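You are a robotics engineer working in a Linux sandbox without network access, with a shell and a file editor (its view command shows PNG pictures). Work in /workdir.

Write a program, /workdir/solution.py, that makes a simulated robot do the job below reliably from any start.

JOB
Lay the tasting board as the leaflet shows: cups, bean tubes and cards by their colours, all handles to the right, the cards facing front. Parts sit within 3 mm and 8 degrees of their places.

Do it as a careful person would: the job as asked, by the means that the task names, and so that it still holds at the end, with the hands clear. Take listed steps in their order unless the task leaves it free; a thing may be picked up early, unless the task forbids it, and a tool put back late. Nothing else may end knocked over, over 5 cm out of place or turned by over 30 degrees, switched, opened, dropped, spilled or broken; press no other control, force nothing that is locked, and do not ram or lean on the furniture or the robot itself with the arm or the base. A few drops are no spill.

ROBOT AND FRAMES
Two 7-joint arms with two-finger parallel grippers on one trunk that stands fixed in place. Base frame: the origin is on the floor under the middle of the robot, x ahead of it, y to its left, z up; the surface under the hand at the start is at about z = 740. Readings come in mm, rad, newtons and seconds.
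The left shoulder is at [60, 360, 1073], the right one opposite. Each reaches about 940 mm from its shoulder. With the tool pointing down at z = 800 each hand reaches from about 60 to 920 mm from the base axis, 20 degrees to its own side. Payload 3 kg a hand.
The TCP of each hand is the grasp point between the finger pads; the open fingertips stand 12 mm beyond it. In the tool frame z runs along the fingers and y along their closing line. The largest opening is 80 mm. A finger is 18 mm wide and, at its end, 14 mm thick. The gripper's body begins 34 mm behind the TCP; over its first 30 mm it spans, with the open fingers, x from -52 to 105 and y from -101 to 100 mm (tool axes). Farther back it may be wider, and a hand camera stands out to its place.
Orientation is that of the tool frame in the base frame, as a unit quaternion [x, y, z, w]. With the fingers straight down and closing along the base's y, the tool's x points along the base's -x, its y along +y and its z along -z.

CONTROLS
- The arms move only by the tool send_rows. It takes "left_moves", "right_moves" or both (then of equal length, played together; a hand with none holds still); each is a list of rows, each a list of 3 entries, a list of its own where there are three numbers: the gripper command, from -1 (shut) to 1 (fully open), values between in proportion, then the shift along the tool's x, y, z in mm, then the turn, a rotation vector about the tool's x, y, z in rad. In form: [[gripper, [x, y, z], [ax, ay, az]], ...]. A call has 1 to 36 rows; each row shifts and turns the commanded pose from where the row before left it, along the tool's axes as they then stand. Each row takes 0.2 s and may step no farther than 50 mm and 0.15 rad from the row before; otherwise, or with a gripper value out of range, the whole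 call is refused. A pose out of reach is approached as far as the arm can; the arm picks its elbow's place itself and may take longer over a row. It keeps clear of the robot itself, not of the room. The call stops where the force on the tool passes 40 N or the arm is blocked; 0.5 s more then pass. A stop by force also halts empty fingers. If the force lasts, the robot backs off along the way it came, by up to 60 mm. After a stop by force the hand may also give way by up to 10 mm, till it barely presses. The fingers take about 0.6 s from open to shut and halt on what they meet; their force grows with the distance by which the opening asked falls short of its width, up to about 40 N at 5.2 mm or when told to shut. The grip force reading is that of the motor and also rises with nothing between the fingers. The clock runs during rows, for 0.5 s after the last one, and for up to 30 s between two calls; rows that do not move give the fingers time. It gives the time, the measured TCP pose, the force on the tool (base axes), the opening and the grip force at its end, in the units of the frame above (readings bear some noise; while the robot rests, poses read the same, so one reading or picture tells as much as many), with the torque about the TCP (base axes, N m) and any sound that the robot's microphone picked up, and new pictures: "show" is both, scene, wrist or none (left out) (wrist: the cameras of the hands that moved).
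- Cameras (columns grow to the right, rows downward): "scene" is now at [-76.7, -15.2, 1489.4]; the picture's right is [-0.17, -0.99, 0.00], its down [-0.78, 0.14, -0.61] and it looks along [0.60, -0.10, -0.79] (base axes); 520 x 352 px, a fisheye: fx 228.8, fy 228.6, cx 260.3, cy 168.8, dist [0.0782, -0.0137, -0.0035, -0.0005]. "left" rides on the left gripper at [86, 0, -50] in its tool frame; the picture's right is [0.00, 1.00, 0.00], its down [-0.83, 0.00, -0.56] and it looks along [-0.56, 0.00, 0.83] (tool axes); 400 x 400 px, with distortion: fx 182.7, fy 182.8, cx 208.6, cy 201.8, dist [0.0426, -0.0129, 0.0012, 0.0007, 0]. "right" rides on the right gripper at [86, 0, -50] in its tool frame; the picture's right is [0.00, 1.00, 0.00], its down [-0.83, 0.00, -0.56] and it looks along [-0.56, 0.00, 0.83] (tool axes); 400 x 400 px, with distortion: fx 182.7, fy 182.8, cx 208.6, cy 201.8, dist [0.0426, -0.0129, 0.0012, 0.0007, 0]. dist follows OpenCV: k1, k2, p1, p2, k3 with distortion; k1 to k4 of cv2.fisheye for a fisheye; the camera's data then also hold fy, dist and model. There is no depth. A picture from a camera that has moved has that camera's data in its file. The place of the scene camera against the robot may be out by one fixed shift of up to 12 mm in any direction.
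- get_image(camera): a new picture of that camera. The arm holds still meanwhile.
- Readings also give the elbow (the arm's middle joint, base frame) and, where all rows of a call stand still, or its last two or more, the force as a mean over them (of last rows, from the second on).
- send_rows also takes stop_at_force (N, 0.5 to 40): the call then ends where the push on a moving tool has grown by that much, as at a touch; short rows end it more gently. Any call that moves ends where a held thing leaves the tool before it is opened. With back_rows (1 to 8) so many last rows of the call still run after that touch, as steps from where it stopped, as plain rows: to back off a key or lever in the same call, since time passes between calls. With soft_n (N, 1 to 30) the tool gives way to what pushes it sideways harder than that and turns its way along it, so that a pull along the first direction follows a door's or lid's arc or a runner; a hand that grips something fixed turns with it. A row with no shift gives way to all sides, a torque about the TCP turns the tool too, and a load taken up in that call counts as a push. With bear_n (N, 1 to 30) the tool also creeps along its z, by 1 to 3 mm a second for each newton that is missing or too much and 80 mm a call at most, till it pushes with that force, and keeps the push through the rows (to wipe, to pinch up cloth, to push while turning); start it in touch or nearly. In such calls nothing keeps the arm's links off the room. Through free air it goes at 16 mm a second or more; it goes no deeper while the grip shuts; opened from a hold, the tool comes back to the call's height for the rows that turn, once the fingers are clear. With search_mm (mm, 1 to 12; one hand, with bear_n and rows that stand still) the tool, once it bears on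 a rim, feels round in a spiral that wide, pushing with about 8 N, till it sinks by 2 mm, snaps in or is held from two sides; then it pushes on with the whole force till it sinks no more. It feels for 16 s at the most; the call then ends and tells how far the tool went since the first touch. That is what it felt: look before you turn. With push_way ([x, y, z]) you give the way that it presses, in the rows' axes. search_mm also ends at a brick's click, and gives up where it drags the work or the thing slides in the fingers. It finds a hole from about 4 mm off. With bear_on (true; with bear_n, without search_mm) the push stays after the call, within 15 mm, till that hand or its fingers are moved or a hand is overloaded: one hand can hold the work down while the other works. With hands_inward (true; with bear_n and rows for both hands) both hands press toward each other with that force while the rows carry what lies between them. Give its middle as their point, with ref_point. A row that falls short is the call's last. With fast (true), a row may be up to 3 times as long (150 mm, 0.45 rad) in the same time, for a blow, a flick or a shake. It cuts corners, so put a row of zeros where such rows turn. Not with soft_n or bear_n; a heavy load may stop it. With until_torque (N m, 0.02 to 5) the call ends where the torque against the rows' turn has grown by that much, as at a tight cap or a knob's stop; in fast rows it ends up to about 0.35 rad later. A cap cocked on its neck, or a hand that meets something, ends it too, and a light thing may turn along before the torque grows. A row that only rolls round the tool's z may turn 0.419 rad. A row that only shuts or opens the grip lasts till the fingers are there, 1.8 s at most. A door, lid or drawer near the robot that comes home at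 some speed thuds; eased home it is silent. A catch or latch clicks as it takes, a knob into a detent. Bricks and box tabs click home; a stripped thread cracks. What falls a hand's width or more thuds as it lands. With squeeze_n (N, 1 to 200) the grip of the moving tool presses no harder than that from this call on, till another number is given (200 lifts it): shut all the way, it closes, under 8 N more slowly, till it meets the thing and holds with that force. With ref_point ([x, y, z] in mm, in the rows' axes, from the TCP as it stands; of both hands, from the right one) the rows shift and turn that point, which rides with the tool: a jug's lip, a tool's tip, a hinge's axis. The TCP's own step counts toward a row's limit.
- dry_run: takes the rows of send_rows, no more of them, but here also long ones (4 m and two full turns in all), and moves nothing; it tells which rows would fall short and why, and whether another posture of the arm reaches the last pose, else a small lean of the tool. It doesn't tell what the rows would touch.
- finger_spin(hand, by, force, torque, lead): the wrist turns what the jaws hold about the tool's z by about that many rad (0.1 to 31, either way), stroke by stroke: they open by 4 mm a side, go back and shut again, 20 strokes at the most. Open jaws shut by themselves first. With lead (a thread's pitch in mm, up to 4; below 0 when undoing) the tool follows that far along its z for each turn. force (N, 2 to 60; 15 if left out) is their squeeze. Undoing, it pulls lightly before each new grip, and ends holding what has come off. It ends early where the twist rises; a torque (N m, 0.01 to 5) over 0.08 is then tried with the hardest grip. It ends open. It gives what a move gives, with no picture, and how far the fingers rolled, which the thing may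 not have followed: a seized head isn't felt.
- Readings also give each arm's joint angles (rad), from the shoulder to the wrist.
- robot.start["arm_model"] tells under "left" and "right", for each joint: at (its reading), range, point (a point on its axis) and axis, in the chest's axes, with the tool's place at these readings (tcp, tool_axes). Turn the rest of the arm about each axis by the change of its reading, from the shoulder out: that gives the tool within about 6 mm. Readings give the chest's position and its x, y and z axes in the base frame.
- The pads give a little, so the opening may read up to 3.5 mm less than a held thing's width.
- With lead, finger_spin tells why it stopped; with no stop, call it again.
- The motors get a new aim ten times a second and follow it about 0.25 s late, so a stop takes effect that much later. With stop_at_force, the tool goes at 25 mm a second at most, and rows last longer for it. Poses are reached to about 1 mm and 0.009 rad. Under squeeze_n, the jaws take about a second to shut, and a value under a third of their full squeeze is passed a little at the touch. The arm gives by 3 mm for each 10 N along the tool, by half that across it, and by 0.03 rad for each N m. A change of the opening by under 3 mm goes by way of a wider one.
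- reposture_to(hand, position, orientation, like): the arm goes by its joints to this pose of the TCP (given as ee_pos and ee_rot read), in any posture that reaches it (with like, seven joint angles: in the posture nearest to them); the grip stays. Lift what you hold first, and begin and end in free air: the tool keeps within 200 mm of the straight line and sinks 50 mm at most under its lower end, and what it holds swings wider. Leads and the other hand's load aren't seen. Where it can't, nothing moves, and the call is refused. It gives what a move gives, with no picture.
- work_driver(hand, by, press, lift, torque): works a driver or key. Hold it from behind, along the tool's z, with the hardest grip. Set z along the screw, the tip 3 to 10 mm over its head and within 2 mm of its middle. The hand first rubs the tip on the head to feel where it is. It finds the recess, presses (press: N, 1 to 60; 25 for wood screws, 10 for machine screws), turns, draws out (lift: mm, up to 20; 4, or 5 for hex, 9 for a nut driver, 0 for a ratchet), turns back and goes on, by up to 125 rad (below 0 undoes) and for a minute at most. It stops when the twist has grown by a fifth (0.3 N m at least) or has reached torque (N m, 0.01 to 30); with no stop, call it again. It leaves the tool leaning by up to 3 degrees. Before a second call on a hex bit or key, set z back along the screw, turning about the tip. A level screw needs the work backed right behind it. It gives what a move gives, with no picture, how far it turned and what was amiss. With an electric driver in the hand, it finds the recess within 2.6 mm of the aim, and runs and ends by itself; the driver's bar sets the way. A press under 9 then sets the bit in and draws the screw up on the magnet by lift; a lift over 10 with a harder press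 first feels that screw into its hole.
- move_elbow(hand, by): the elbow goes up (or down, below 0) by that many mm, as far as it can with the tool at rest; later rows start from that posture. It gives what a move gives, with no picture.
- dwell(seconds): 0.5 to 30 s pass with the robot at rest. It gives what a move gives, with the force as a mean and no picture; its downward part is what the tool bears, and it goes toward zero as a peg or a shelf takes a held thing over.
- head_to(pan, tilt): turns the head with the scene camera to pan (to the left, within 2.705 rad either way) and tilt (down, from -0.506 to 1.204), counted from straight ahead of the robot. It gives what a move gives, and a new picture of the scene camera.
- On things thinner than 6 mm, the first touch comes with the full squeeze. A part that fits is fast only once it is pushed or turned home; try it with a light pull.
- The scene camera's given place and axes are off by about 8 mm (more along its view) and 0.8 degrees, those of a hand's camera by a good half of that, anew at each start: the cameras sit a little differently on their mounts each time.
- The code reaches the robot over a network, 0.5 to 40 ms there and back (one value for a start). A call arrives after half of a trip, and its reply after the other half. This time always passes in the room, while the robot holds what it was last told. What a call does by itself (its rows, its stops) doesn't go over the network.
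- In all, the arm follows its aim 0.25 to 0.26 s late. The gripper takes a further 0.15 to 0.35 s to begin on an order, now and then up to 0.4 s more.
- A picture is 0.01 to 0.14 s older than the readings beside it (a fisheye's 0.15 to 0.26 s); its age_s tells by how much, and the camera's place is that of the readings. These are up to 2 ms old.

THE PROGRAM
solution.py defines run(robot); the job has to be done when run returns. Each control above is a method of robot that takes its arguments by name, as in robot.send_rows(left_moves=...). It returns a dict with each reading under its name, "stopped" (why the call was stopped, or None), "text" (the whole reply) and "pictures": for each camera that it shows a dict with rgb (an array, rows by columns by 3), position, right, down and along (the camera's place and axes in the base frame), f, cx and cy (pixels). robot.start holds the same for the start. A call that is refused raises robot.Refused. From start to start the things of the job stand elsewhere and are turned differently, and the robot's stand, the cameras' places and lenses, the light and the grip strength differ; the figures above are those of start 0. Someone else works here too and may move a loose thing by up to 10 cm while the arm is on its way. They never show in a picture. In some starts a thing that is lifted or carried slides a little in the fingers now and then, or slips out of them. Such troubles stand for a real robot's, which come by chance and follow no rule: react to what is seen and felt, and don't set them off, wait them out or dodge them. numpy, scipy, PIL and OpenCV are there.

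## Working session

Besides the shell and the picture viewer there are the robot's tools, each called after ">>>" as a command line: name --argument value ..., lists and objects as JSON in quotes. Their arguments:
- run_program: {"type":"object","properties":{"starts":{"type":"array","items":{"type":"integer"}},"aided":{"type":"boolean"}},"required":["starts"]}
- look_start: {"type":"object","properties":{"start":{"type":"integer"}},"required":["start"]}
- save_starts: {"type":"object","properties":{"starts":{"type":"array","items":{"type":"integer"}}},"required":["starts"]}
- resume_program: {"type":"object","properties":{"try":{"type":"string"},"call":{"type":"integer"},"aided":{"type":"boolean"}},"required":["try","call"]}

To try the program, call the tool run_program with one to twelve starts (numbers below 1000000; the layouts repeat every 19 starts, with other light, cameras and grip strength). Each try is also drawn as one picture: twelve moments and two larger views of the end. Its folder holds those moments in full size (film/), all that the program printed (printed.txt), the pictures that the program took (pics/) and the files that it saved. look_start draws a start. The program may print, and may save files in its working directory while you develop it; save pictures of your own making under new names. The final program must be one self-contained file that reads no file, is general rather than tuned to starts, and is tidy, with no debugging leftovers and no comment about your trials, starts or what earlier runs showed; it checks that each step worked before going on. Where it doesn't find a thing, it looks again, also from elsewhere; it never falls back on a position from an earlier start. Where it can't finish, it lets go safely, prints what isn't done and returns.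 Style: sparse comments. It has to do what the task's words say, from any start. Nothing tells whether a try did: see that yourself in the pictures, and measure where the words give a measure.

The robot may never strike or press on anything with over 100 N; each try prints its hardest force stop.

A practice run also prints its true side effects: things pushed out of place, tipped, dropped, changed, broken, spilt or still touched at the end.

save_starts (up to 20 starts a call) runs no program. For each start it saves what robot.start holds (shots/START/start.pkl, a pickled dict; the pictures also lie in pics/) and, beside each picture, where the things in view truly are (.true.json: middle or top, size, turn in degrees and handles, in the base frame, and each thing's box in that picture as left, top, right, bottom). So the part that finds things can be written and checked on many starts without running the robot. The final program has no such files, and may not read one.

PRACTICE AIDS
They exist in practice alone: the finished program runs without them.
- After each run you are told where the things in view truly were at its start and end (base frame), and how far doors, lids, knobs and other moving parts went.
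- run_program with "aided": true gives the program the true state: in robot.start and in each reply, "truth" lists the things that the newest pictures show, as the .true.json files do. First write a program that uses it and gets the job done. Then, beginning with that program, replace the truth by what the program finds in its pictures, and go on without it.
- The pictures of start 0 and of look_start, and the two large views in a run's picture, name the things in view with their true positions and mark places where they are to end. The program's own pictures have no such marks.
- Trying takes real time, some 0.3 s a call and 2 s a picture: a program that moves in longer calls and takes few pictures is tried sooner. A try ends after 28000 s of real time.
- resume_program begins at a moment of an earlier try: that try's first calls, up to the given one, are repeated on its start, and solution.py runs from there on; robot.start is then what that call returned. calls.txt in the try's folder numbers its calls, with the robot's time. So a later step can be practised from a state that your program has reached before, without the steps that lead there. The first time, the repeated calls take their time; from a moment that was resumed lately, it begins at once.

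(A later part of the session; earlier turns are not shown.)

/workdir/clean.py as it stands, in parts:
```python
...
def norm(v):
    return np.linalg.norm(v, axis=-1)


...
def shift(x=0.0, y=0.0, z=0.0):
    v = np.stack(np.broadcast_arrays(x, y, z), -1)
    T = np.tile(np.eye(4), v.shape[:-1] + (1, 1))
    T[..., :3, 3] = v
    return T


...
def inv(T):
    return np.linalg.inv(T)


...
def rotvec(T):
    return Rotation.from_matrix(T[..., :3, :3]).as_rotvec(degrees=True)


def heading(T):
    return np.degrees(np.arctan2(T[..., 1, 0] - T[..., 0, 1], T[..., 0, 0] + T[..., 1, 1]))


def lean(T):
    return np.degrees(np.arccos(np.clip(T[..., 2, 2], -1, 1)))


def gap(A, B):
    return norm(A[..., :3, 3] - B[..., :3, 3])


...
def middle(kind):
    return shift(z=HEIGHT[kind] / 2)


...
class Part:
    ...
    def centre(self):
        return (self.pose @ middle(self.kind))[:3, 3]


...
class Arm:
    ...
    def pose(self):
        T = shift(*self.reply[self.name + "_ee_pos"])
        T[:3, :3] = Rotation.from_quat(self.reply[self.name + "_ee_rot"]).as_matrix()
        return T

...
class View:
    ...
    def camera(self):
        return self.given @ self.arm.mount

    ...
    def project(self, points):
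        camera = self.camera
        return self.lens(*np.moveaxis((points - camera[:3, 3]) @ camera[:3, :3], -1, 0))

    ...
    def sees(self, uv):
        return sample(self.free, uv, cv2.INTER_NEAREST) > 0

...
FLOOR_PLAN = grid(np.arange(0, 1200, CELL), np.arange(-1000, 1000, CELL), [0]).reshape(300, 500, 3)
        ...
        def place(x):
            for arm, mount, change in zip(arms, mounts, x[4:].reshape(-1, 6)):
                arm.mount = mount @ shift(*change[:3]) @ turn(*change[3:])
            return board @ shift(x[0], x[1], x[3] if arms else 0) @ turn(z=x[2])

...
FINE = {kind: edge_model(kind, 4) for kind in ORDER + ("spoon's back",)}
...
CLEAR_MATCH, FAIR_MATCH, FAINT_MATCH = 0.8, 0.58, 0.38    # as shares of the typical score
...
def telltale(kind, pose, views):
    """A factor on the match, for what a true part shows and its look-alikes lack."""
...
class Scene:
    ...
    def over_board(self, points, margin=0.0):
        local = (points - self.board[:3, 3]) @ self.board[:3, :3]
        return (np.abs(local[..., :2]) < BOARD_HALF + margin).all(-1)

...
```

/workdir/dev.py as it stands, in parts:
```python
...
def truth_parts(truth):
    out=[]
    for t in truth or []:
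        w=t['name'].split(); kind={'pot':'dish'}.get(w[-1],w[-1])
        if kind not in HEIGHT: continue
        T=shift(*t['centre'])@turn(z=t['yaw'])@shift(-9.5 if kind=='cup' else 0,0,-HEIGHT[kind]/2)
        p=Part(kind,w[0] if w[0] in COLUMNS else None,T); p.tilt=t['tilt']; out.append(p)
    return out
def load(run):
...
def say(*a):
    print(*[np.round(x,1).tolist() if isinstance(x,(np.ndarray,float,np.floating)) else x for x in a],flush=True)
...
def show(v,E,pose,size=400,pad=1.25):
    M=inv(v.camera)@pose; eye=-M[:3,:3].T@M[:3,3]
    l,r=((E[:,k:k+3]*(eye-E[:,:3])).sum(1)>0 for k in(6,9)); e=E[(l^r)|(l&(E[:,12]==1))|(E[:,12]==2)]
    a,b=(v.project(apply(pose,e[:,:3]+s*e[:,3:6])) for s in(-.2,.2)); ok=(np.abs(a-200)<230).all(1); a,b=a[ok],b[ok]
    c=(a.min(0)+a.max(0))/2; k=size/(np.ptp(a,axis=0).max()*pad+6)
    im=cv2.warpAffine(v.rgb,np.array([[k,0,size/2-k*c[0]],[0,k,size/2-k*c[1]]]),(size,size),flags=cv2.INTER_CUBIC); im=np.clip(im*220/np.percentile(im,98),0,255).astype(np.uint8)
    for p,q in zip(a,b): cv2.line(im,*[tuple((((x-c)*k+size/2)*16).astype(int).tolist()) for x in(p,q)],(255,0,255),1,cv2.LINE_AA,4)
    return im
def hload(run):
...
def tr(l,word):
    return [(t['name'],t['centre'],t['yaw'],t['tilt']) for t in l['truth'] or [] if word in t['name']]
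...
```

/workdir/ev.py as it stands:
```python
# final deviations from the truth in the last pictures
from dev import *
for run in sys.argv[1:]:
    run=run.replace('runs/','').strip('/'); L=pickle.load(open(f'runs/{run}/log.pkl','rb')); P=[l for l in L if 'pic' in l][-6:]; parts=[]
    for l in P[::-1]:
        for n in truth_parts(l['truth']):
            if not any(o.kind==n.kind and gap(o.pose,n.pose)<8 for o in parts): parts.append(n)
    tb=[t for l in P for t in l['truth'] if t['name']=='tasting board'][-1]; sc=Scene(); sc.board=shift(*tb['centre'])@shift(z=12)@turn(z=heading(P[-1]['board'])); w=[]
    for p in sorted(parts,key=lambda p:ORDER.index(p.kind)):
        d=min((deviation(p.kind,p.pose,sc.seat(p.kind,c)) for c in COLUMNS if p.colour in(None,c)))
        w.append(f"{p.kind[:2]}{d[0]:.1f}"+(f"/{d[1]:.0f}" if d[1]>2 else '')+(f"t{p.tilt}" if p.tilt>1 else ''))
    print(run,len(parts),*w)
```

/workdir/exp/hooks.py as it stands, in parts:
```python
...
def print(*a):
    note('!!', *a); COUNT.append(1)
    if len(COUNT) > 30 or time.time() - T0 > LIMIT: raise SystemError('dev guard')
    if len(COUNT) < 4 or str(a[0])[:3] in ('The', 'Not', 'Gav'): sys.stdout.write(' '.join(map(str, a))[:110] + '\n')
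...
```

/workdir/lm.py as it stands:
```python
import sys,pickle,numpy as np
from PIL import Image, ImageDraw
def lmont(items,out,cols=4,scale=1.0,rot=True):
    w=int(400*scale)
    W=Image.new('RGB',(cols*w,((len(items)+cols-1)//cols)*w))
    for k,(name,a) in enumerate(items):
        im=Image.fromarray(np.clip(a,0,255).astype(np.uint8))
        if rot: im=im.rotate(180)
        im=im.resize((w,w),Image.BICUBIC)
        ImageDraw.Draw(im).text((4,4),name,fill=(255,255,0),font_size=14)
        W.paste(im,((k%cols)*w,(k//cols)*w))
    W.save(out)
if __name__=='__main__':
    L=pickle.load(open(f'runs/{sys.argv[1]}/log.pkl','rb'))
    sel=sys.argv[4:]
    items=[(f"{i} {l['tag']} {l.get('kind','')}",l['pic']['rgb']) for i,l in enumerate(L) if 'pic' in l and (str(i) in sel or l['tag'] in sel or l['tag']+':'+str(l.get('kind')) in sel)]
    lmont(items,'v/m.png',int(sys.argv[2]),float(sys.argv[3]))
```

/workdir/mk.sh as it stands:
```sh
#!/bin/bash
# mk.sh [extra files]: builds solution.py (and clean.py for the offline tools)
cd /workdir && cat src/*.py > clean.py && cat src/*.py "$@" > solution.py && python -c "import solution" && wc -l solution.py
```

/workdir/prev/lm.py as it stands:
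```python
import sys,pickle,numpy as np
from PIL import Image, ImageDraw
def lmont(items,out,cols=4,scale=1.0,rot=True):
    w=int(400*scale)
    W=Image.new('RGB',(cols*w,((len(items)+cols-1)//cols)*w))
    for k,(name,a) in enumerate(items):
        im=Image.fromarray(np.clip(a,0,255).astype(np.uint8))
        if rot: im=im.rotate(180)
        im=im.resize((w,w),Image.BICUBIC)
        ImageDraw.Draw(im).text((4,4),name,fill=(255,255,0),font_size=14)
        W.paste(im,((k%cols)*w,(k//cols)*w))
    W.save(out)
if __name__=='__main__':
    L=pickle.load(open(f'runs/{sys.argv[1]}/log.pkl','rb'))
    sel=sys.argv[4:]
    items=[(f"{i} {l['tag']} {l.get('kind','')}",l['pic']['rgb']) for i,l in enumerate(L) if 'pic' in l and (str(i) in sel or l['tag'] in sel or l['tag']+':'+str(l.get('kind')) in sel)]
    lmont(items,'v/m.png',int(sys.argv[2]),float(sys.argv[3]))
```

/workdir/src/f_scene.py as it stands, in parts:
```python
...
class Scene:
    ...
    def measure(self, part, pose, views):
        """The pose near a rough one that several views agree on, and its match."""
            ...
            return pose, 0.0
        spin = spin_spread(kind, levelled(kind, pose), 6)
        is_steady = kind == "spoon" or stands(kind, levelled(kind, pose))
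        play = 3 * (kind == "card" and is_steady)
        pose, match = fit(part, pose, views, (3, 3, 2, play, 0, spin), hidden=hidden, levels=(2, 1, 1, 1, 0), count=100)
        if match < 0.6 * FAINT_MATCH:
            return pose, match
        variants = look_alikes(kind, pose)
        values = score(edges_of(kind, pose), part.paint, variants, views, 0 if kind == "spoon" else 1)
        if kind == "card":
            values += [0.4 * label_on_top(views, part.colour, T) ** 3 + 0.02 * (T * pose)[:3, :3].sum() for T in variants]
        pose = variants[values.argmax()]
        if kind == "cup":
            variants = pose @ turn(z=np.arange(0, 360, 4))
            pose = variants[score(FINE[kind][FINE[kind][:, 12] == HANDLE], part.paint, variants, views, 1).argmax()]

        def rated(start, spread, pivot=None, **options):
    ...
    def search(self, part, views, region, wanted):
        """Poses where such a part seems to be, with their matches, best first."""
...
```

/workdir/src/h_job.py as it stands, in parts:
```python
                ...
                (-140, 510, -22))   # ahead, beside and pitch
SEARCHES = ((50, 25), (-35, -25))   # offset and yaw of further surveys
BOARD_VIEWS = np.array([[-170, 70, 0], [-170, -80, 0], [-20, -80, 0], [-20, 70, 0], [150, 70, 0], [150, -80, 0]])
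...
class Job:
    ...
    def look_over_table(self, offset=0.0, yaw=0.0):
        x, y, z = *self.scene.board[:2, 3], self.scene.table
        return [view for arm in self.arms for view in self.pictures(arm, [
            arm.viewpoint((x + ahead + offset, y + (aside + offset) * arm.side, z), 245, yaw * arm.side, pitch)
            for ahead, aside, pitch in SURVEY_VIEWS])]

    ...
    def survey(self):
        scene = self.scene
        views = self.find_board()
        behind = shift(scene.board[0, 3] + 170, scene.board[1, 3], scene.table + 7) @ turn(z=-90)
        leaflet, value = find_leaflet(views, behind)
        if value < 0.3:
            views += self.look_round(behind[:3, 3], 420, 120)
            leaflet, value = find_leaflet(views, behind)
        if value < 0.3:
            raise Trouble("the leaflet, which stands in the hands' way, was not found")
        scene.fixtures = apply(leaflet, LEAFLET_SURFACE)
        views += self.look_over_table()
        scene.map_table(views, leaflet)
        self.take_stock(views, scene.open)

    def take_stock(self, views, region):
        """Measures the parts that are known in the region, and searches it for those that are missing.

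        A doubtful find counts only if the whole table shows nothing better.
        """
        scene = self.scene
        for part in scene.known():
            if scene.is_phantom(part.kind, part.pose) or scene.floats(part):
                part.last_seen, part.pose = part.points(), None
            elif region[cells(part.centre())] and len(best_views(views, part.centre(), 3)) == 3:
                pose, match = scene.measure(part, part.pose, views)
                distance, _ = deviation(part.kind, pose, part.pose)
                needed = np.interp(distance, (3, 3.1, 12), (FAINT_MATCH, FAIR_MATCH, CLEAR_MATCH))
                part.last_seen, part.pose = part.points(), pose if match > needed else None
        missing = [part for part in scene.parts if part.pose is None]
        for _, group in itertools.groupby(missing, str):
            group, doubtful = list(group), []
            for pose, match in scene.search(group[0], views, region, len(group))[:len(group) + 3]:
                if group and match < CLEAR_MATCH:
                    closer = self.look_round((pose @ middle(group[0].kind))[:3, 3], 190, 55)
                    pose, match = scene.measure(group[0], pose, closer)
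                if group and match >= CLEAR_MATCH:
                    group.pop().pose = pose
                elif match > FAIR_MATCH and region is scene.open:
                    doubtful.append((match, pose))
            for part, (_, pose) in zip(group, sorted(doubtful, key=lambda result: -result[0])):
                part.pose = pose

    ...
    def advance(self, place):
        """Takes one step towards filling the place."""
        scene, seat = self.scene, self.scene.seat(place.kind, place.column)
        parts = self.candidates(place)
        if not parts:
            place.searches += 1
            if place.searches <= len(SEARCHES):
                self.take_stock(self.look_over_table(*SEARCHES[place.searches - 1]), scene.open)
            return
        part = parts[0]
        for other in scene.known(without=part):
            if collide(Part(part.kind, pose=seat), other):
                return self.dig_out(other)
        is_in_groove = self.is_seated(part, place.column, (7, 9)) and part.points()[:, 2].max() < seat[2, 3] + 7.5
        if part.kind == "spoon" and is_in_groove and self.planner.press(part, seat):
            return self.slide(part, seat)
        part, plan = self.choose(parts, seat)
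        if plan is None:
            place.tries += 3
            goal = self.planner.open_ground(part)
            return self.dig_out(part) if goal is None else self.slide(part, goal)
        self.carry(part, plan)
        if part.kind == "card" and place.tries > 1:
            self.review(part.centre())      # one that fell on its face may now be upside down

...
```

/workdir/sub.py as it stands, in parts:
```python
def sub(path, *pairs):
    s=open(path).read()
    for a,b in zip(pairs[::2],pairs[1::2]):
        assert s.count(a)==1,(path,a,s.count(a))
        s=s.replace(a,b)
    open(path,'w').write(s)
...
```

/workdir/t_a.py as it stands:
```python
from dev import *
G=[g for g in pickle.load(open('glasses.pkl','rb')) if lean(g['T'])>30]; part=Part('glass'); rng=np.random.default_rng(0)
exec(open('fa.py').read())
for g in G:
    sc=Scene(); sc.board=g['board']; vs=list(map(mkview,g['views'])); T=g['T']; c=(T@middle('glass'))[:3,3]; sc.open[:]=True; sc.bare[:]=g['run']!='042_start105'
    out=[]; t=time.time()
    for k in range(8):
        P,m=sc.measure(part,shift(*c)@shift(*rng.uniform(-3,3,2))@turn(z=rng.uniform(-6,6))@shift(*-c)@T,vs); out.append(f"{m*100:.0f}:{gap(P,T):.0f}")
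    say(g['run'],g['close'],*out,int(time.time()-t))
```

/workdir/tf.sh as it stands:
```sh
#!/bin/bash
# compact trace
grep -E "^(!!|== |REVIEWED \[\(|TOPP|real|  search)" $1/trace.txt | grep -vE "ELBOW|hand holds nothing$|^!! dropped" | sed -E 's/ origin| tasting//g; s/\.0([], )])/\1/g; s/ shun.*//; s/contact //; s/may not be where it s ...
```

```bash
cd /workdir && export OMP_NUM_THREADS=1 && cat > e1.py <<'E'
from sub import *
sub('src/f_scene.py','0 if kind == "spoon" else 1)','0 if kind in ("spoon", "glass") else 1)')
sub('src/h_job.py',
'SEARCHES = ((50, 25), (-35, -25))   # offset and yaw of further surveys','SEARCHES = ((50, 25, FAIR_MATCH), (-35, -25, FAINT_MATCH))  # offset, yaw and least match of further surveys',
'        self.take_stock(views, scene.open)\n','        self.take_stock(views, scene.open, FAIR_MATCH)\n',
'def take_stock(self, views, region):','def take_stock(self, views, region, least=CLEAR_MATCH):',
'A doubtful find counts only if the whole table shows nothing better.','A doubtful find counts only if it reaches the least match and the region shows nothing better.',
'elif match > FAIR_MATCH and region is scene.open:','elif match > least:',
'''                self.take_stock(self.look_over_table(*SEARCHES[place.searches - 1]), scene.open)
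''','''                offset, yaw, least = SEARCHES[place.searches - 1]
                self.take_stock(self.look_over_table(offset, yaw), scene.open, least)
''')
E
python e1.py && ./mk.sh && python t_a.py; cat > t_b.py <<'E'
from dev import *
L,arms,sc=hload('042_start105'); part=Part('glass')
T=pickle.load(open('glasses.pkl','rb')); T=[g for g in T if lean(g['T'])>30][4]['T']
for end,start in ((296,(428,246,768)),(374,(428,246,768))):
    vs=[L[i]['view'] for i in range(end-4,end+1)]
    big=[L[i]['view'] for i in range(end-45,end+1) if L[i]['tag']=='look_over_table']
    r=sc.search(part,big,(norm(FLOOR_PLAN[...,:2]-T[:2,3])<90),1)
    say([(m*100,gap(P,T),lean(inv(P)@T)) for P,m in r])
    for P,m in r:
        Q,m=sc.measure(part,P,vs); say('  close',m*100,gap(Q,T),lean(inv(Q)@T), 'true',sc.measure(part,T,vs)[1]*100)
E
python t_b.py; grep -n "" runs/042_start105/calls.txt | sed -n '1,3p'; grep -nE "^(!!|== )" runs/042_start105/trace.txt | sed -n '8,24p' | cut -c1-150
```

```text
1948 solution.py
026_start25 False 99:0 99:0 99:0 99:0 98:0 99:0 99:0 99:0 7
032_start44 False 90:0 90:0 90:0 90:0 90:0 90:0 90:0 90:0 7
036_start69 False 127:0 127:0 127:0 127:0 127:0 127:0 127:0 127:0 6
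042_start105 False 61:0 61:0 61:0 61:0 61:0 61:0 61:0 61:0 5
042_start105 True 57:0 57:0 57:0 57:0 10:2 57:0 57:0 57:0 5
042_start105 False 71:0 71:0 71:0 71:0 71:0 71:0 71:0 71:0 3
042_start105 False 51:1 46:5 46:5 46:5 72:2 51:1 51:1 51:1 6
042_start107 False 121:0 121:0 121:0 121:0 121:0 121:0 121:0 121:0 6
[(np.float64(50.40406131364574), np.float64(5.156580113291833), np.float64(0.4894616697031598))]
  close 46.9 3.7 0.5 true 46.8
[(np.float64(52.39799351640342), np.float64(1.4585046166866344), np.float64(1.1135286240763755))]
  close 55.4 0.2 0.4 true 55.3
1:1 5.8 s send_rows
2:2 8.1 s send_rows
3:3 10.9 s send_rows
105:== plan 284 green tube right contact [0.0, 0.0, 64.0] tilt 0.0 0.0 cost 1.3 seat [640.1, -40.5, 746.4] 0.0 shun 0 took 0.3 real 910
118:== plan 305 blue tube right contact [0.0, 0.0, 64.0] tilt 0.0 0.0 cost 0.9 seat [640.5, -148.5, 746.4] 0.0 shun 0 took 0.4 real 935
132:== plan 336 glass left contact [0.0, 0.0, 56.0] tilt 0.0 0.0 cost 0.4 seat [639.6, 117.5, 754.4] 0.0 shun 0 took 2.7 real 967
147:== plan 363 glass left contact [0.0, 0.0, 56.0] tilt 0.0 0.0 cost 0.8 seat [640.0, 9.5, 754.4] 0.0 shun 0 took 0.6 real 993
156:== plan 385 glass left contact [0.0, 0.0, 56.0] tilt 0.0 0.0 cost 1.5 seat [640.3, -98.5, 754.4] 0.0 shun 0 took 0.4 real 1017
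201:!! the glass does not go down
308:== plan 651 dish left contact [0.0, 0.0, 29.0] tilt 0.0 0.0 cost 2.6 seat [572.3, -204.8, 754.4] 0.0 shun 1 took 3.3 real 1388
319:== plan 677 red cup left contact [0.0, 0.0, 46.0] tilt 0.0 0.0 cost 1.7 seat [571.9, 101.2, 754.4] 0.0 shun 1 took 0.5 real 1414
330:== plan 700 green cup left contact [0.0, 0.0, 41.0] tilt 0.0 0.0 cost 2.3 seat [572.0, -6.8, 754.4] 0.0 shun 1 took 0.5 real 1441
340:== plan 722 blue cup left contact [0.0, 0.0, 41.0] tilt 0.0 0.0 cost 2.0 seat [572.2, -114.8, 754.4] 0.0 shun 1 took 0.2 real 1465
353:== plan 751 spoon right contact [37.0, 0.0, 2.2] tilt 0.0 6.0 cost 5.0 seat [522.9, 95.1, 761.9] 0.0 shun 1 took 3.4 real 1495
367:== plan 781 spoon right contact [37.0, 0.0, 2.2] tilt 0.0 6.0 cost 4.3 seat [523.1, -12.9, 761.9] 0.0 shun 1 took 0.3 real 1525
379:== plan 815 spoon right contact [37.0, 0.0, 2.2] tilt 0.0 6.0 cost 4.0 seat [523.2, -120.9, 761.9] 0.0 shun 1 took 0.3 real 1562
386:!!FORCE 828 send_rows set_fingers take ['stops so far: 1, the hardest at 40 N'] stopped in row 1 (right hand): the force on the tool passed its li
470:== nudge spoon [523.8, -11.0, 761.9] [-1.8, 0.7, 0.0] 0.4
674:!! Not done: glass of the blue column
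```

```bash
cd /workdir && ./mk.sh exp/hooks.py && cp -r src old/src_043 && rm -rf runs/*/pics
```

```text
2024 solution.py
```

>>> resume_program --try "042_start105" --call 650 --aided true

```text
start 105: the program ran to its end; ended at 2041 s after 675 calls; force stops 0; side effects: none; picture: runs/043_start105/film.png
truly, at the start (base frame, mm): tasting board middle [610.0, -40.0, 752.0], turned -90.0 degrees; red origin card middle [600.0, -322.0, 779.0], turned -89.0 degrees; red bean tube middle [711.0, -398.0, 791.0], turned -89.0 degrees; small water glass middle [485.0, 207.0, 784.0], turned 15.0 degrees; red tasting cup middle [660.0, 337.0, 774.0], turned -73.0 degrees; tasting spoon middle [490.0, -463.0, 759.0], turned 1.0 degrees; green origin card middle [720.0, -319.0, 779.0], turned -89.0 degrees; green bean tube middle [501.0, -403.0, 791.0], turned -89.0 degrees; small water glass middle [427.0, -9.0, 776.0], turned 26.0 degrees; green tasting cup middle [471.0, 347.0, 774.0], turned -108.0 degrees; tasting spoon middle [608.0, -460.0, 759.0], turned 1.0 degrees; blue origin card middle [480.0, -325.0, 779.0], turned -89.0 degrees; blue bean tube middle [606.0, -401.0, 791.0], turned -89.0 degrees; small water glass middle [631.0, 236.0, 784.0], turned -93.0 degrees; blue tasting cup middle [570.0, 343.0, 774.0], turned -58.0 degrees; tasting spoon middle [726.0, -457.0, 759.0], turned 1.0 degrees
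truly, at the end (base frame, mm): tasting board middle [610.0, -40.0, 752.0], turned -90.0 degrees; red origin card middle [692.0, 95.0, 781.0], turned -90.0 degrees; red bean tube middle [640.0, 67.0, 789.0], turned -44.0 degrees; small water glass middle [640.0, -99.0, 790.0], turned -154.0 degrees; red tasting cup middle [572.0, 93.0, 780.0], turned -90.0 degrees; tasting spoon middle [523.0, 97.0, 764.0], turned -90.0 degrees; green origin card middle [695.0, -12.0, 781.0], turned -90.0 degrees; green bean tube middle [640.0, -40.0, 789.0], turned -59.0 degrees; small water glass middle [640.0, 10.0, 790.0], turned 43.0 degrees; green tasting cup middle [572.0, -14.0, 780.0], turned -90.0 degrees; tasting spoon middle [525.0, -11.0, 764.0], turned -90.0 degrees; blue origin card middle [692.0, -121.0, 781.0], turned -90.0 degrees; blue bean tube middle [640.0, -149.0, 789.0], turned -59.0 degrees; small water glass middle [640.0, 118.0, 790.0], turned -107.0 degrees; blue tasting cup middle [572.0, -123.0, 780.0], turned -90.0 degrees; tasting spoon middle [524.0, -120.0, 764.0], turned -90.0 degrees
the dish may not be where it should be
the dish may not be where it should be
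the red cup does not go down
The board is laid.
```

```bash
cd /workdir && export OMP_NUM_THREADS=1 && ls runs | tail -3 && ./tf.sh runs/043_start105 170; python ev.py runs/043_start105 runs/042_start105; diff -r src old/src_043 && echo same
```

```text
042_start109
042_start95
043_start105
  search red card [(72, 693, 95, 750, 0), (47, 692, -122, 750, 0)] 20 s
  search green card [(130, 692, -13, 751, 5), (55, 692, -122, 750, 0)] 4 s
  search blue card [(112, 692, -122, 750, 0)] 3 s
  search red tube [(80, 640, 66, 746, 0), (64, 641, -41, 746, 0), (52, 640, -150, 746, 0)] 2 s
  search green tube [(105, 641, -41, 746, 0), (56, 640, -150, 746, 0)] 1 s
  search blue tube [(95, 640, -150, 746, 0)] 1 s
  search red cup [(106, 673, 355, 748, 0)] 9 s
  search green cup [(109, 535, 388, 748, 0)] 10 s
  search blue cup [(98, 588, 369, 748, 0)] 10 s
  search dish [(125, 757, 298, 748, 0)] 1 s
  search glass [(92, 640, 9, 754, 0), (89, 640, 117, 754, 0), (67, 400, 192, 760, 87), (44, 564, -167, 774, 87)] 71 s
  search spoon [(156, 490, -463, 756, 0), (148, 608, -461, 756, 0), (120, 726, -458, 756, 0)] 17 s
== plan 185 glass left [0, 0, 56] tilt 27.1 60 cost 2.8 HALT [456, 156, 740.5] 0
== plan 217 glass left [0, 0, 56] tilt 0 0 cost 1.4 seat [640.2, -98.8, 754.5] 0
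== plan 241 dish left [0, 0, 29] tilt 0 0 cost 2.6 seat [572.1, -204.7, 754.5] 0
!! the dish ?
== plan 257 dish left [0, 0, 29] tilt 6.3 15 cost 2.7 seat [572.1, -204.7, 754.5] 0
!! the dish ?
== plan 308 dish right [0, 0, 29] tilt 17.9 0 cost 0.2 seat [572.1, -204.7, 754.5] 0
== plan 343 red cup left [0, 0, 41] tilt 15 15 cost 1.7 seat [572.4, 101.3, 754.5] 0
!! the red cup does not go down
== plan 491 red cup left [0, 0, 46] tilt 0 0 cost 2 seat [572.2, 101.6, 754.5] 0
== plan 517 green cup left [0, 0, 46] tilt 0 0 cost 3.4 seat [572.2, -6.4, 754.5] 0
== plan 540 blue cup left [0, 0, 46] tilt 15 15 cost 3.1 seat [572.2, -114.4, 754.5] 0
== plan 567 spoon right [37, 0, 2.2] tilt 0 6 cost 5 seat [523.2, 95.6, 762] 0
== plan 598 spoon right [37, 0, 2.2] tilt 0 6 cost 4.3 seat [523.2, -12.4, 762] 0
== plan 624 spoon right [32, 0, 2.2] tilt 0 6 cost 4 seat [523.2, -120.4, 762] 0
!! The board is laid.
real 1273 rss 258 147
043_start105 15 ca1.0 ca3.0t6 ca1.0 tu1.0 tu0.0 tu1.0 gl1.0 gl0.0 gl0.0 cu0.5 cu1.5 cu0.5 sp1.0 sp2.2 sp1.0
042_start105 15 ca1.2 ca0.9 ca1.1 tu1.1 tu0.1 tu1.1 gl214.7t88 gl0.1 gl1.3 cu0.6 cu0.6 cu0.6 sp0.4 sp0.3 sp1.2
same
```

```bash
cd /workdir && export OMP_NUM_THREADS=1 && sed -n '/== plan 241/,/== plan 517/p' runs/043_start105/trace.txt | cut -c1-150 | head -120; cat > t_b.py <<'E'
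from dev import *
for run in ('042_start105','043_start105'):
    L=pickle.load(open(f'runs/{run}/log.pkl','rb')); last=None
    for i,l in enumerate(L):
        if l.get('truth'):
            t=[(x[1],x[3]) for x in tr(l,'green origin')]
            if t and t!=last: say(run,i,l['tag'],l.get('clock'),t); last=t
E
python t_b.py
```

```text
== plan 241 dish left contact [0.0, 0.0, 29.0] tilt 0.0 0.0 cost 2.6 seat [572.1, -204.7, 754.5] 0.0 shun 0 took 0.3 real 849
   elbow left [291.0, 226.2, 1261.4] [0.7, -1.0, 1.7]
   elbow left [323.3, 288.7, 1255.2] [1.2, -1.8, -0.3]
   sight 74 dish m 56 d [0.0, 0.0]
  measure 79 red cup 127 [673.3, 355.2, 748.5] d [0.0, 0.0]
  measure 79 blue cup 109 [587.5, 369.4, 748.5] d [0.3, 0.1]
  measure 79 dish 154 [750.0, 298.2, 747.2] d [3.8, 8.7]
!! the dish may not be where it should be
== plan 257 dish left contact [0.0, 0.0, 29.0] tilt 6.3 15.0 cost 2.7 seat [572.1, -204.7, 754.5] 0.0 shun 0 took 1.2 real 863
   sight 80 dish m 64 d [0.1, 0.0]
   down 0.8 [-0.9, -1.1] 
   sight 81 dish m 59 d [1.5, 0.0]
   load 82 m [71, 79] d [0.0, 0.0, 0.0] 0.0 w 48.0
   board fit 1 45 [-0.1, -0.1]
   down -1.0 [-0.7, -1.4] 
   down 9.2 [-0.6, 0.3] stop
   load 83 m [39, 64] d [7.5, -0.1, 9.4] 13.6 w 48.0
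   down -0.1 [1.5, -0.1] 
   down 1.0 [-0.5, -0.3] 
   sight 84 dish m 32 d [2.9, 0.0]
   off left [3.2, 1.0, -0.6] [-0.3, -0.1, -0.0]
!!ELBOW 293 left [20.2, 535.0, 1348.3] [403.8, 214.0, 1194.1] 69.7 [1.11, -0.789, -0.49, 2.393, -0.445, 1.379, 0.794] None False
   off left [1.6, 2.2, -2.9] [0.0, -0.1, -0.2]
   elbow left [-16.2, 491.6, 1361.9] [1.7, 1.7, -2.8]
!!ELBOW 295 left [-63.9, 526.7, 1326.3] [343.0, 400.9, 1326.0] 36.6 [0.773, -0.904, -0.433, 2.051, -0.353, 1.925, 0.368] None False
   off left [3.0, 0.9, -4.0] [-0.3, 0.1, 0.0]
   off right [-0.9, 4.2, -1.1] [-0.3, 0.2, -0.3]
   off right [1.3, 1.3, -3.0] [-0.4, 0.1, -0.2]
   off right [-2.1, -0.1, -1.5] [-0.5, 0.2, -0.1]
  measure 89 blue card 102 [692.1, -121.3, 750.5] d [0.6, 0.5]
  measure 89 blue tube 102 [640.1, -149.2, 746.5] d [0.4, 0.0]
  measure 89 dish 177 [577.5, -205.2, 761.0] d [5.6, 17.9]
  measure 89 glass 109 [639.9, -99.1, 754.5] d [0.3, 0.0]
!! the dish may not be where it should be
== plan 308 dish right contact [0.0, 0.0, 29.0] tilt 17.9 0.0 cost 0.2 seat [572.1, -204.7, 754.5] 0.0 shun 0 took 0.6 real 910
   sight 90 dish m 96 d [0.8, 0.0]
   down -0.7 [-0.3, -1.0] 
   sight 91 dish m 65 d [0.3, 0.4]
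   load 92 m [139, 116] d [-1.4, -0.7, -0.3] 1.8 w 48.3
   board fit 1 62 [-0.4, 0.5]
   down 0.5 [-0.7, 0.2] 
   down 10.9 [1.0, 0.0] stop
   load 93 m [203, 206] d [-0.9, -0.0, 0.0] 0.8 w 48.3
   down -0.1 [0.6, -0.7] 
   down 3.1 [-0.2, 0.3] stop
   sight 94 dish m 78 d [0.3, 0.0]
   off right [-1.5, -2.2, 0.0] [0.3, 0.3, -0.3]
== plan 343 red cup left contact [0.0, 0.0, 41.0] tilt 15.0 15.0 cost 1.7 seat [572.4, 101.3, 754.5] 0.0 shun 0 took 2.6 real 940
   elbow left [-96.3, 427.7, 1352.4] [3.0, -0.0, -4.0]
   off left [2.5, 0.2, -4.2] [-0.5, 0.1, -0.1]
   off left [0.0, -0.8, -6.4] [-0.3, 0.1, -0.0]
   sight 95 red cup m 108 d [0.3, 0.1]
   off left [1.7, -1.1, -5.2] [-0.2, 0.1, -0.1]
   down 0.0 [0.3, -0.8] 
   sight 96 red cup m 58 d [1.1, 1.0]
   off left [1.5, -0.9, -5.0] [-0.3, 0.1, -0.0]
   off left [3.1, -1.1, -1.9] [-0.1, 0.2, 0.1]
   load 97 m [50, 69] d [6.2, -0.2, -1.5] 10.2 w 54.7
   board fit 1 61 [-0.6, 0.3]
   off left [1.2, -1.2, -2.9] [-0.2, 0.1, 0.4]
   down -1.0 [1.9, -2.5] 
   down 10.1 [0.4, 0.3] stop
   load 98 m [74, 75] d [0.0, 0.0, 0.0] 0.0 w 54.7
   down -0.0 [-0.1, -0.3] 
   down 10.8 [-0.5, -0.7] stop
   down 2.0 [0.2, -0.1] 
   down 11.1 [0.9, 1.4] stop
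   down 1.2 [-0.3, -0.6] 
   down 9.4 [-0.9, 0.7] stop
   load 99 m [66, 67] d [0.0, 0.0, 0.0] 0.0 w 54.3
   down -0.8 [-0.3, -2.3] 
   down 9.6 [-0.3, 2.1] stop
   load 100 m [68, 68] d [0.0, 0.0, 0.0] 0.0 w 54.3
   down 0.3 [0.2, 0.2] 
   down 9.5 [-0.2, 0.2] stop
   down -0.3 [1.8, -0.0] 
   down 10.6 [-0.9, -0.7] stop
   down 1.9 [-0.1, 0.2] 
   down 8.8 [0.6, 1.3] stop
   load 101 m [65, 47] d [0.0, 0.0, 0.0] 0.0 w 54.3
   down -0.8 [-0.7, -2.2] 
   down 10.1 [1.2, 1.1] stop
   load 102 m [68, 69] d [0.0, 0.0, 0.0] 0.0 w 54.3
   off left [-2.6, 0.1, 0.5] [-0.1, -0.1, -0.1]
   down -0.9 [-1.2, -1.3] 
   down 11.5 [0.5, 0.9] stop
   down -1.1 [-0.7, -0.4] 
   down 11.3 [0.6, -0.0] stop
   down 0.2 [2.4, -0.0] 
   down 9.2 [-0.0, 0.9] stop
   load 103 m [70, 63] d [0.0, 0.0, 0.0] 0.0 w 54.4
   down 0.8 [0.4, -1.0] 
   down 11.1 [-0.2, 0.7] stop
   load 104 m [71, 72] d [0.0, 0.0, 0.0] 0.0 w 54.4
   down -0.3 [-0.4, 0.4] 
   down 10.5 [0.3, -0.4] stop
   load 105 m [60, 53] d [0.0, 0.0, 0.0] 0.0 w 54.4
   down 1.7 [1.5, 0.5] 
   down 4.5 [0.4, -0.6] stop
   off left [-3.3, -0.3, -1.6] [0.2, 0.0, -0.1]
  measure 110 red cup 126 [681.6, 349.7, 748.5] d [9.5, 2.0]
  measure 110 green cup 111 [535.3, 387.9, 748.5] d [0.2, 0.5]
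  measure 110 blue cup 113 [587.8, 369.3, 748.5] d [0.3, 0.3]
!! the red cup does not go down
   off left [-2.8, -0.8, -2.2] [0.2, 0.0, -0.1]
   off left [-2.2, 1.1, -0.4] [0.1, -0.3, 0.1]
   elbow left [-21.6, 434.1, 1381.6] [-2.1, 1.0, -0.6]
   off right [-3.6, -0.9, -0.8] [0.0, 0.3, 0.0]
   off right [-4.0, -1.7, 0.3] [0.3, 0.4, -0.2]
   off right [-4.1, -2.3, -2.4] [0.3, 0.4, -0.2]
   off right [-3.8, 0.6, -2.0] [0.3, 0.3, -0.2]
   board fit 6 84 [-0.1, 0.3]
   board fit 6 37 [-1.7, -0.4]
   board fit 6 84 [-1.8, -0.4]
  measure 116 red card 94 [693.6, 94.2, 750.5] d [1.7, 1.7]
  measure 116 green card 107 [692.0, -12.3, 750.6] d [0.3, 0.2]
  measure 116 blue card 100 [691.6, -121.4, 750.5] d [0.7, 0.4]
  measure 116 red tube 88 [639.9, 66.4, 746.5] d [0.2, 0.0]
  measure 116 green tube 89 [640.5, -41.4, 746.5] d [0.4, 0.0]
  measure 116 blue tube 90 [639.9, -149.2, 746.5] d [0.4, 0.0]
042_start105 0 start None [([720.0, -319.0, 779.0], 0)]
042_start105 47 put 233.4 [([719.0, -319.0, 779.0], 0)]
042_start105 55 put 295.1 [([691.0, -13.0, 813.0], 1)]
042_start105 56 carry 310.7 [([690.0, -12.0, 781.0], 5)]
042_start105 69 put 378.2 [([694.0, -12.0, 819.0], 1)]
042_start105 70 carry 394.3 [([692.0, -11.0, 781.0], 0)]
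043_start105 0 start None [([695.0, -12.0, 781.0], 6)]
```

```bash
cd /workdir && export OMP_NUM_THREADS=1 && for r in runs/042_* runs/043_*; do echo $r $(grep -c "off left" $r/trace.txt) $(grep -c "off right" $r/trace.txt) $(grep -E "^   load" $r/trace.txt | wc -l); done; head -12 runs/043_start105/trace.txt | cut -c1-170; cat > t_b.py <<'E'
from dev import *
for run in ('042_start105','043_start105'):
    L=pickle.load(open(f'runs/{run}/log.pkl','rb')); b=[l for l in L if l['tag']=='board'][0]
    for n in ('left','right'): say(run,n,b['mounts'][n][:3,3],rotvec(b['mounts'][n]),b['board'][:3,3])
L,arms,sc=hload('043_start105')
ims=[]
for i in (74,80,82,96,97):
    l=L[i]; v=l['view']; k='dish' if i<90 else 'cup'; t=[p for p in truth_parts(l['truth']) if p.kind==k and p.colour in (None,'red')]
    say(i,l['tag'],l['clock'],l['pic'].get('age_s'),tr(l,'pot' if k=='dish' else 'red tasting cup'))
    T=v.tool@l['held'] if l['tag']=='put' else [p for kk,c,p in l['parts'] if kk==k and c in(None,'red')][0]
    say('   believed',(T@middle(k))[:3,3],lean(T),heading(T))
    ims.append(show(v,FINE[k],T,300,1.7))
cv2.imwrite('v/m.png',np.hstack(ims)[...,::-1])
E
python t_b.py
```

```text
runs/042_start103 32 36 18
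runs/042_start104 43 37 16
runs/042_start105 132 160 27
runs/042_start106 32 35 16
runs/042_start107 13 14 20
runs/042_start108 9 11 16
runs/042_start109 39 36 17
runs/042_start95 17 30 16
runs/043_start105 89 48 21
   elbow left [-148.7, 185.1, 1255.7] [0.2, -0.3, 0.1]
   off left [-1.3, 2.6, -3.3] [0.3, 0.2, 0.2]
   elbow left [-78.3, 280.2, 1357.0] [-1.7, 3.1, -3.3]
   off left [0.2, 1.8, -2.6] [0.5, -0.1, 0.1]
   elbow left [-28.0, 333.9, 1384.4] [0.4, 2.1, -2.6]
   off left [-1.5, 1.1, -6.8] [0.4, 0.0, 0.2]
   off left [0.2, 3.2, -3.8] [0.3, 0.1, -0.1]
   off left [-0.2, 2.6, -3.5] [0.1, 0.3, 0.3]
   off left [-0.8, 2.5, -3.1] [0.3, 0.1, 0.1]
   off left [-0.2, 2.8, -3.8] [0.3, 0.0, 0.1]
   elbow left [239.4, 233.5, 1317.1] [-0.9, 2.3, -4.1]
   off left [-0.1, 1.9, -3.4] [0.4, -0.0, 0.1]
042_start105 left [-2.1, 1.1, 14.8] [-0.4, -0.7, -0.1] [610.1, -40.6, 764.4]
042_start105 right [-0.7, -5.7, 2.0] [0.2, 0.3, -0.1] [610.1, -40.6, 764.4]
043_start105 left [-1.4, 1.1, 15.1] [-0.4, -0.8, 0.1] [610.3, -40.7, 764.5]
043_start105 right [-0.6, -5.6, 1.9] [0.2, 0.3, 0.1] [610.3, -40.7, 764.5]
74 take 1429.9 0.1 [('sugar cube pot', [757.0, 299.0, 769.0], -121.0, 0)]
   believed [756.6, 298.2, 769.5] 0.0 0.0
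80 take 1443.9 0.1 [('sugar cube pot', [757.0, 299.0, 769.0], -121.0, 0)]
   believed [753.1, 298.2, 768.0] 8.7 0.0
82 put 1464.1 0.1 [('sugar cube pot', [575.0, -204.0, 818.0], -120.0, 9)]
   believed [571.6, -204.6, 816.6] 0.3 -0.1
96 take 1570.1 0.1 [('red tasting cup', [675.0, 347.0, 774.0], -78.0, 0)]
   believed [673.2, 355.1, 774.5] 0.0 -78.6
97 put 1579.0 0.1 [('red tasting cup', [575.0, 92.0, 842.0], -90.0, 0)]
   believed [575.4, 100.2, 842.1] 0.3 -90.0
```

View /workdir/v/m.png

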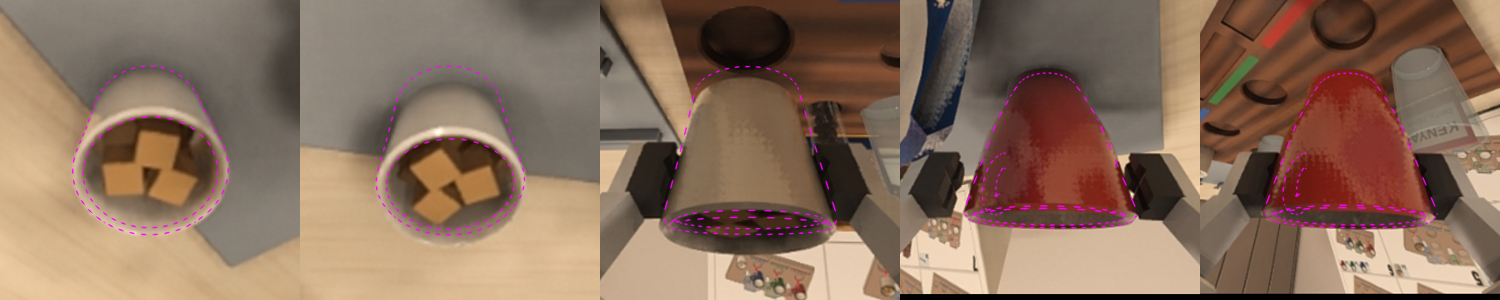

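```bash
cd /workdir && export OMP_NUM_THREADS=1 && cat > t_b.py <<'E'
from dev import *
L,arms,sc=hload('043_start105')
ims=[]
for i in (74,96,97):
    l=L[i]; v=l['view']; k='dish' if i<90 else 'cup'
    T=v.tool@l['held'] if l['tag']=='put' else [p for kk,c,p in l['parts'] if kk==k and c in(None,'red')][0]
    ims.append(show(v,FINE[k],T,520,1.25))
    say(i,'cam',v.camera[:3,3],'given',v.given[:3,3],'tool',v.tool[:3,3],(inv(v.tool)@v.given)[:3,3],v.optics)
cv2.imwrite('v/m.png',np.hstack(ims)[...,::-1])
import glob
for f in sorted(glob.glob('runs/04[02]*/log.pkl')+glob.glob('runs/036*/log.pkl')):
    L=pickle.load(open(f,'rb')); b=[l for l in L if l['tag']=='board'][0]
    say(f.split('/')[1],*[b['mounts'][n][:3,3] for n in ('left','right')],b['board'][2,3])
E
python t_b.py
```

```text
74 cam [704.3, 240.0, 902.6] given [696.6, 234.3, 914.4] tool [757.9, 296.4, 864.2] [87.0, -0.5, -50.7] [182.7, 182.8, 208.1, 201.3, 0.0426, -0.0129, 0.0012, 0.0007]
96 cam [601.7, 399.1, 809.0] given [592.4, 407.0, 818.0] tool [672.9, 354.7, 791.8] [85.9, -1.1, -50.3] [182.7, 182.8, 208.1, 201.3, 0.0426, -0.0129, 0.0012, 0.0007]
97 cam [515.0, 157.6, 876.9] given [507.5, 167.3, 885.9] tool [575.6, 100.1, 859.4] [85.5, -0.9, -50.4] [182.7, 182.8, 208.1, 201.3, 0.0426, -0.0129, 0.0012, 0.0007]
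036_start69 [0.3, 1.9, 5.9] [3.1, -1.3, -1.8] 764.1
036_start70 [1.1, 1.6, 4.3] [2.1, 3.8, 4.8] 763.5
036_start72 [-0.3, 1.1, -1.9] [-0.1, 4.7, -1.1] 763.3
036_start74 [-0.2, -1.0, -2.2] [1.4, -3.9, 0.1] 764.1
036_start76 [-0.7, -3.5, 1.5] [-2.1, -1.6, 4.7] 763.9
036_start79 [-1.8, 4.2, 0.8] [-1.7, 2.5, -11.2] 764.4
036_start84 [0.3, 3.1, -0.8] [-1.8, -2.0, 8.0] 764.2
036_start85 [-2.4, 1.3, 1.2] [0.1, -4.4, -4.2] 764.2
042_start103 [1.3, 1.7, 0.2] [0.8, -1.2, 6.0] 763.6
042_start104 [-0.4, -0.1, -1.6] [-3.0, -2.1, 4.0] 764.3
042_start105 [-2.1, 1.1, 14.8] [-0.7, -5.7, 2.0] 764.4
042_start106 [3.6, 5.8, -1.1] [0.2, 0.1, 5.2] 764.1
042_start107 [4.1, -0.8, 2.4] [2.1, -1.5, 1.7] 764.0
042_start108 [-2.9, 3.7, -1.8] [1.8, -2.1, 1.1] 763.5
042_start109 [-3.2, -2.0, 2.4] [-0.0, 0.6, -4.4] 764.4
042_start95 [-0.3, -1.2, 2.0] [-0.0, 3.1, -10.4] 764.2
```

View /workdir/v/m.png

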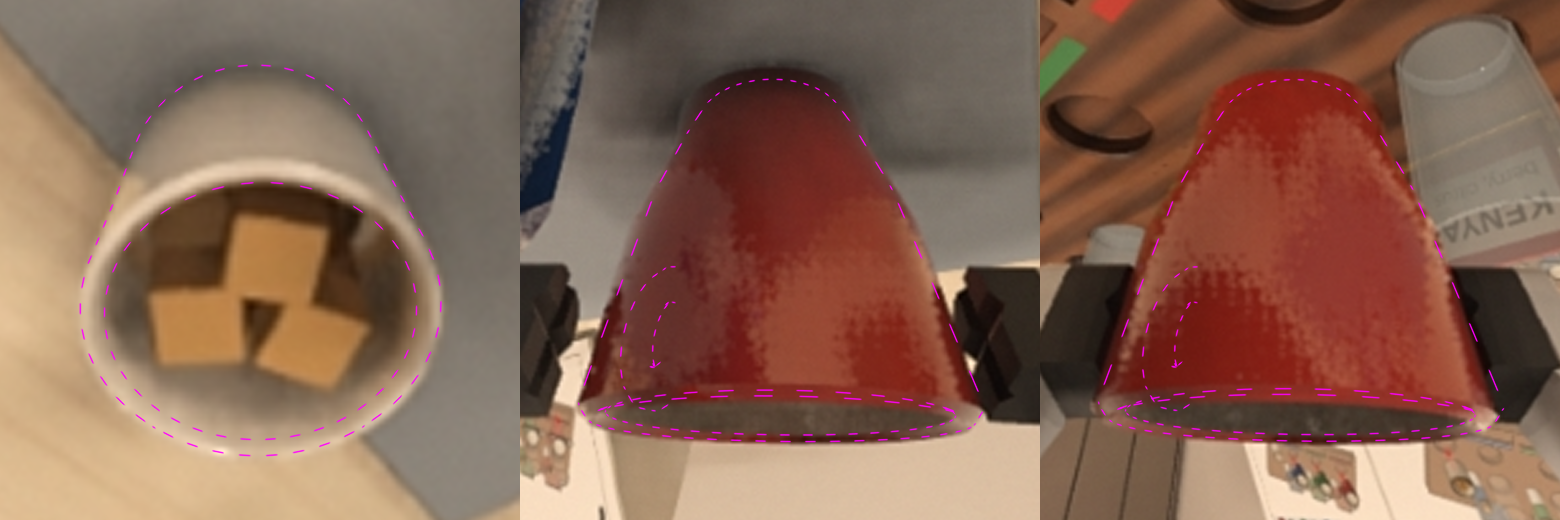

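```bash
cd /workdir && export OMP_NUM_THREADS=1 && cat > t_b.py <<'E'
from dev import *
L,arms,sc=hload('043_start105'); part=Part('dish')
T=[p for kk,c,p in L[74]['parts'] if kk=='dish'][0]; vs=[L[i]['view'] for i in range(75,80)]
import clean
old=clean.fit
def f(*a,**k):
    r=old(*a,**k); say('  fit',r[1]*100,r[0][:3,3],lean(r[0]),telltale('dish',r[0],vs)); return r
clean.fit=f
P,m=sc.measure(part,T,vs)
cv2.imwrite('v/m.png',np.vstack([np.hstack([show(v,FINE['dish'],Q,300,1.3) for v in vs]) for Q in (T,P)])[...,::-1])
# collect upright, undisturbed close views of cups and dishes
C=[]
for f in sorted(glob.glob('runs/*/log.pkl')):
    run=f.split('/')[1]
    if run<'031': continue
    try: L,arms,sc=hload(run)
    except Exception: continue
    for i,l in enumerate(L):
        if 'pic' in l and l['tag'] in('take','put','carry','look_round','inspect') and l['truth']:
            for p in truth_parts(l['truth']):
                if p.kind in('cup','dish') and p.tilt<=1:
                    cam=shift(*l['pic']['position']); d=norm(cam[:3,3]-p.centre())
                    if d<175 and (d<125 or i%3==0):
                        v=l['view']; 
                        if v.sees(v.project(p.centre()[None]))[0] and (np.abs(v.project(p.centre()[None])-200)<120).all():
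                            C.append(dict(hand=l['hand'],mount=arms[l['hand']].mount,white=arms[l['hand']].white,pic=l['pic'],tool=l['tool'],width=l['width'],kind=p.kind,colour=p.colour,T=p.pose,tag=l['tag'],d=d,run=run,i=i,seated=bool(sc.over_board(p.centre()) and p.pose[2,3]<760)))
                        del l['view']
pickle.dump(C,open('cd.pkl','wb')); import collections; print(collections.Counter((c['kind'],c['tag']) for c in C))
E
python t_b.py
```

```text
  fit 69.4 [757.6, 298.5, 746.6] 0.0 1.2
  fit 62.4 [758.7, 297.8, 740.5] 0.0 1.2
  fit 76.4 [757.3, 298.6, 748.5] 0.0 1.2
  fit 125.8 [750.0, 298.2, 747.2] 8.7 1.2
Counter({('cup', 'put'): 166, ('cup', 'take'): 131, ('dish', 'put'): 66, ('cup', 'carry'): 43, ('dish', 'take'): 31, ('dish', 'carry'): 4})
```

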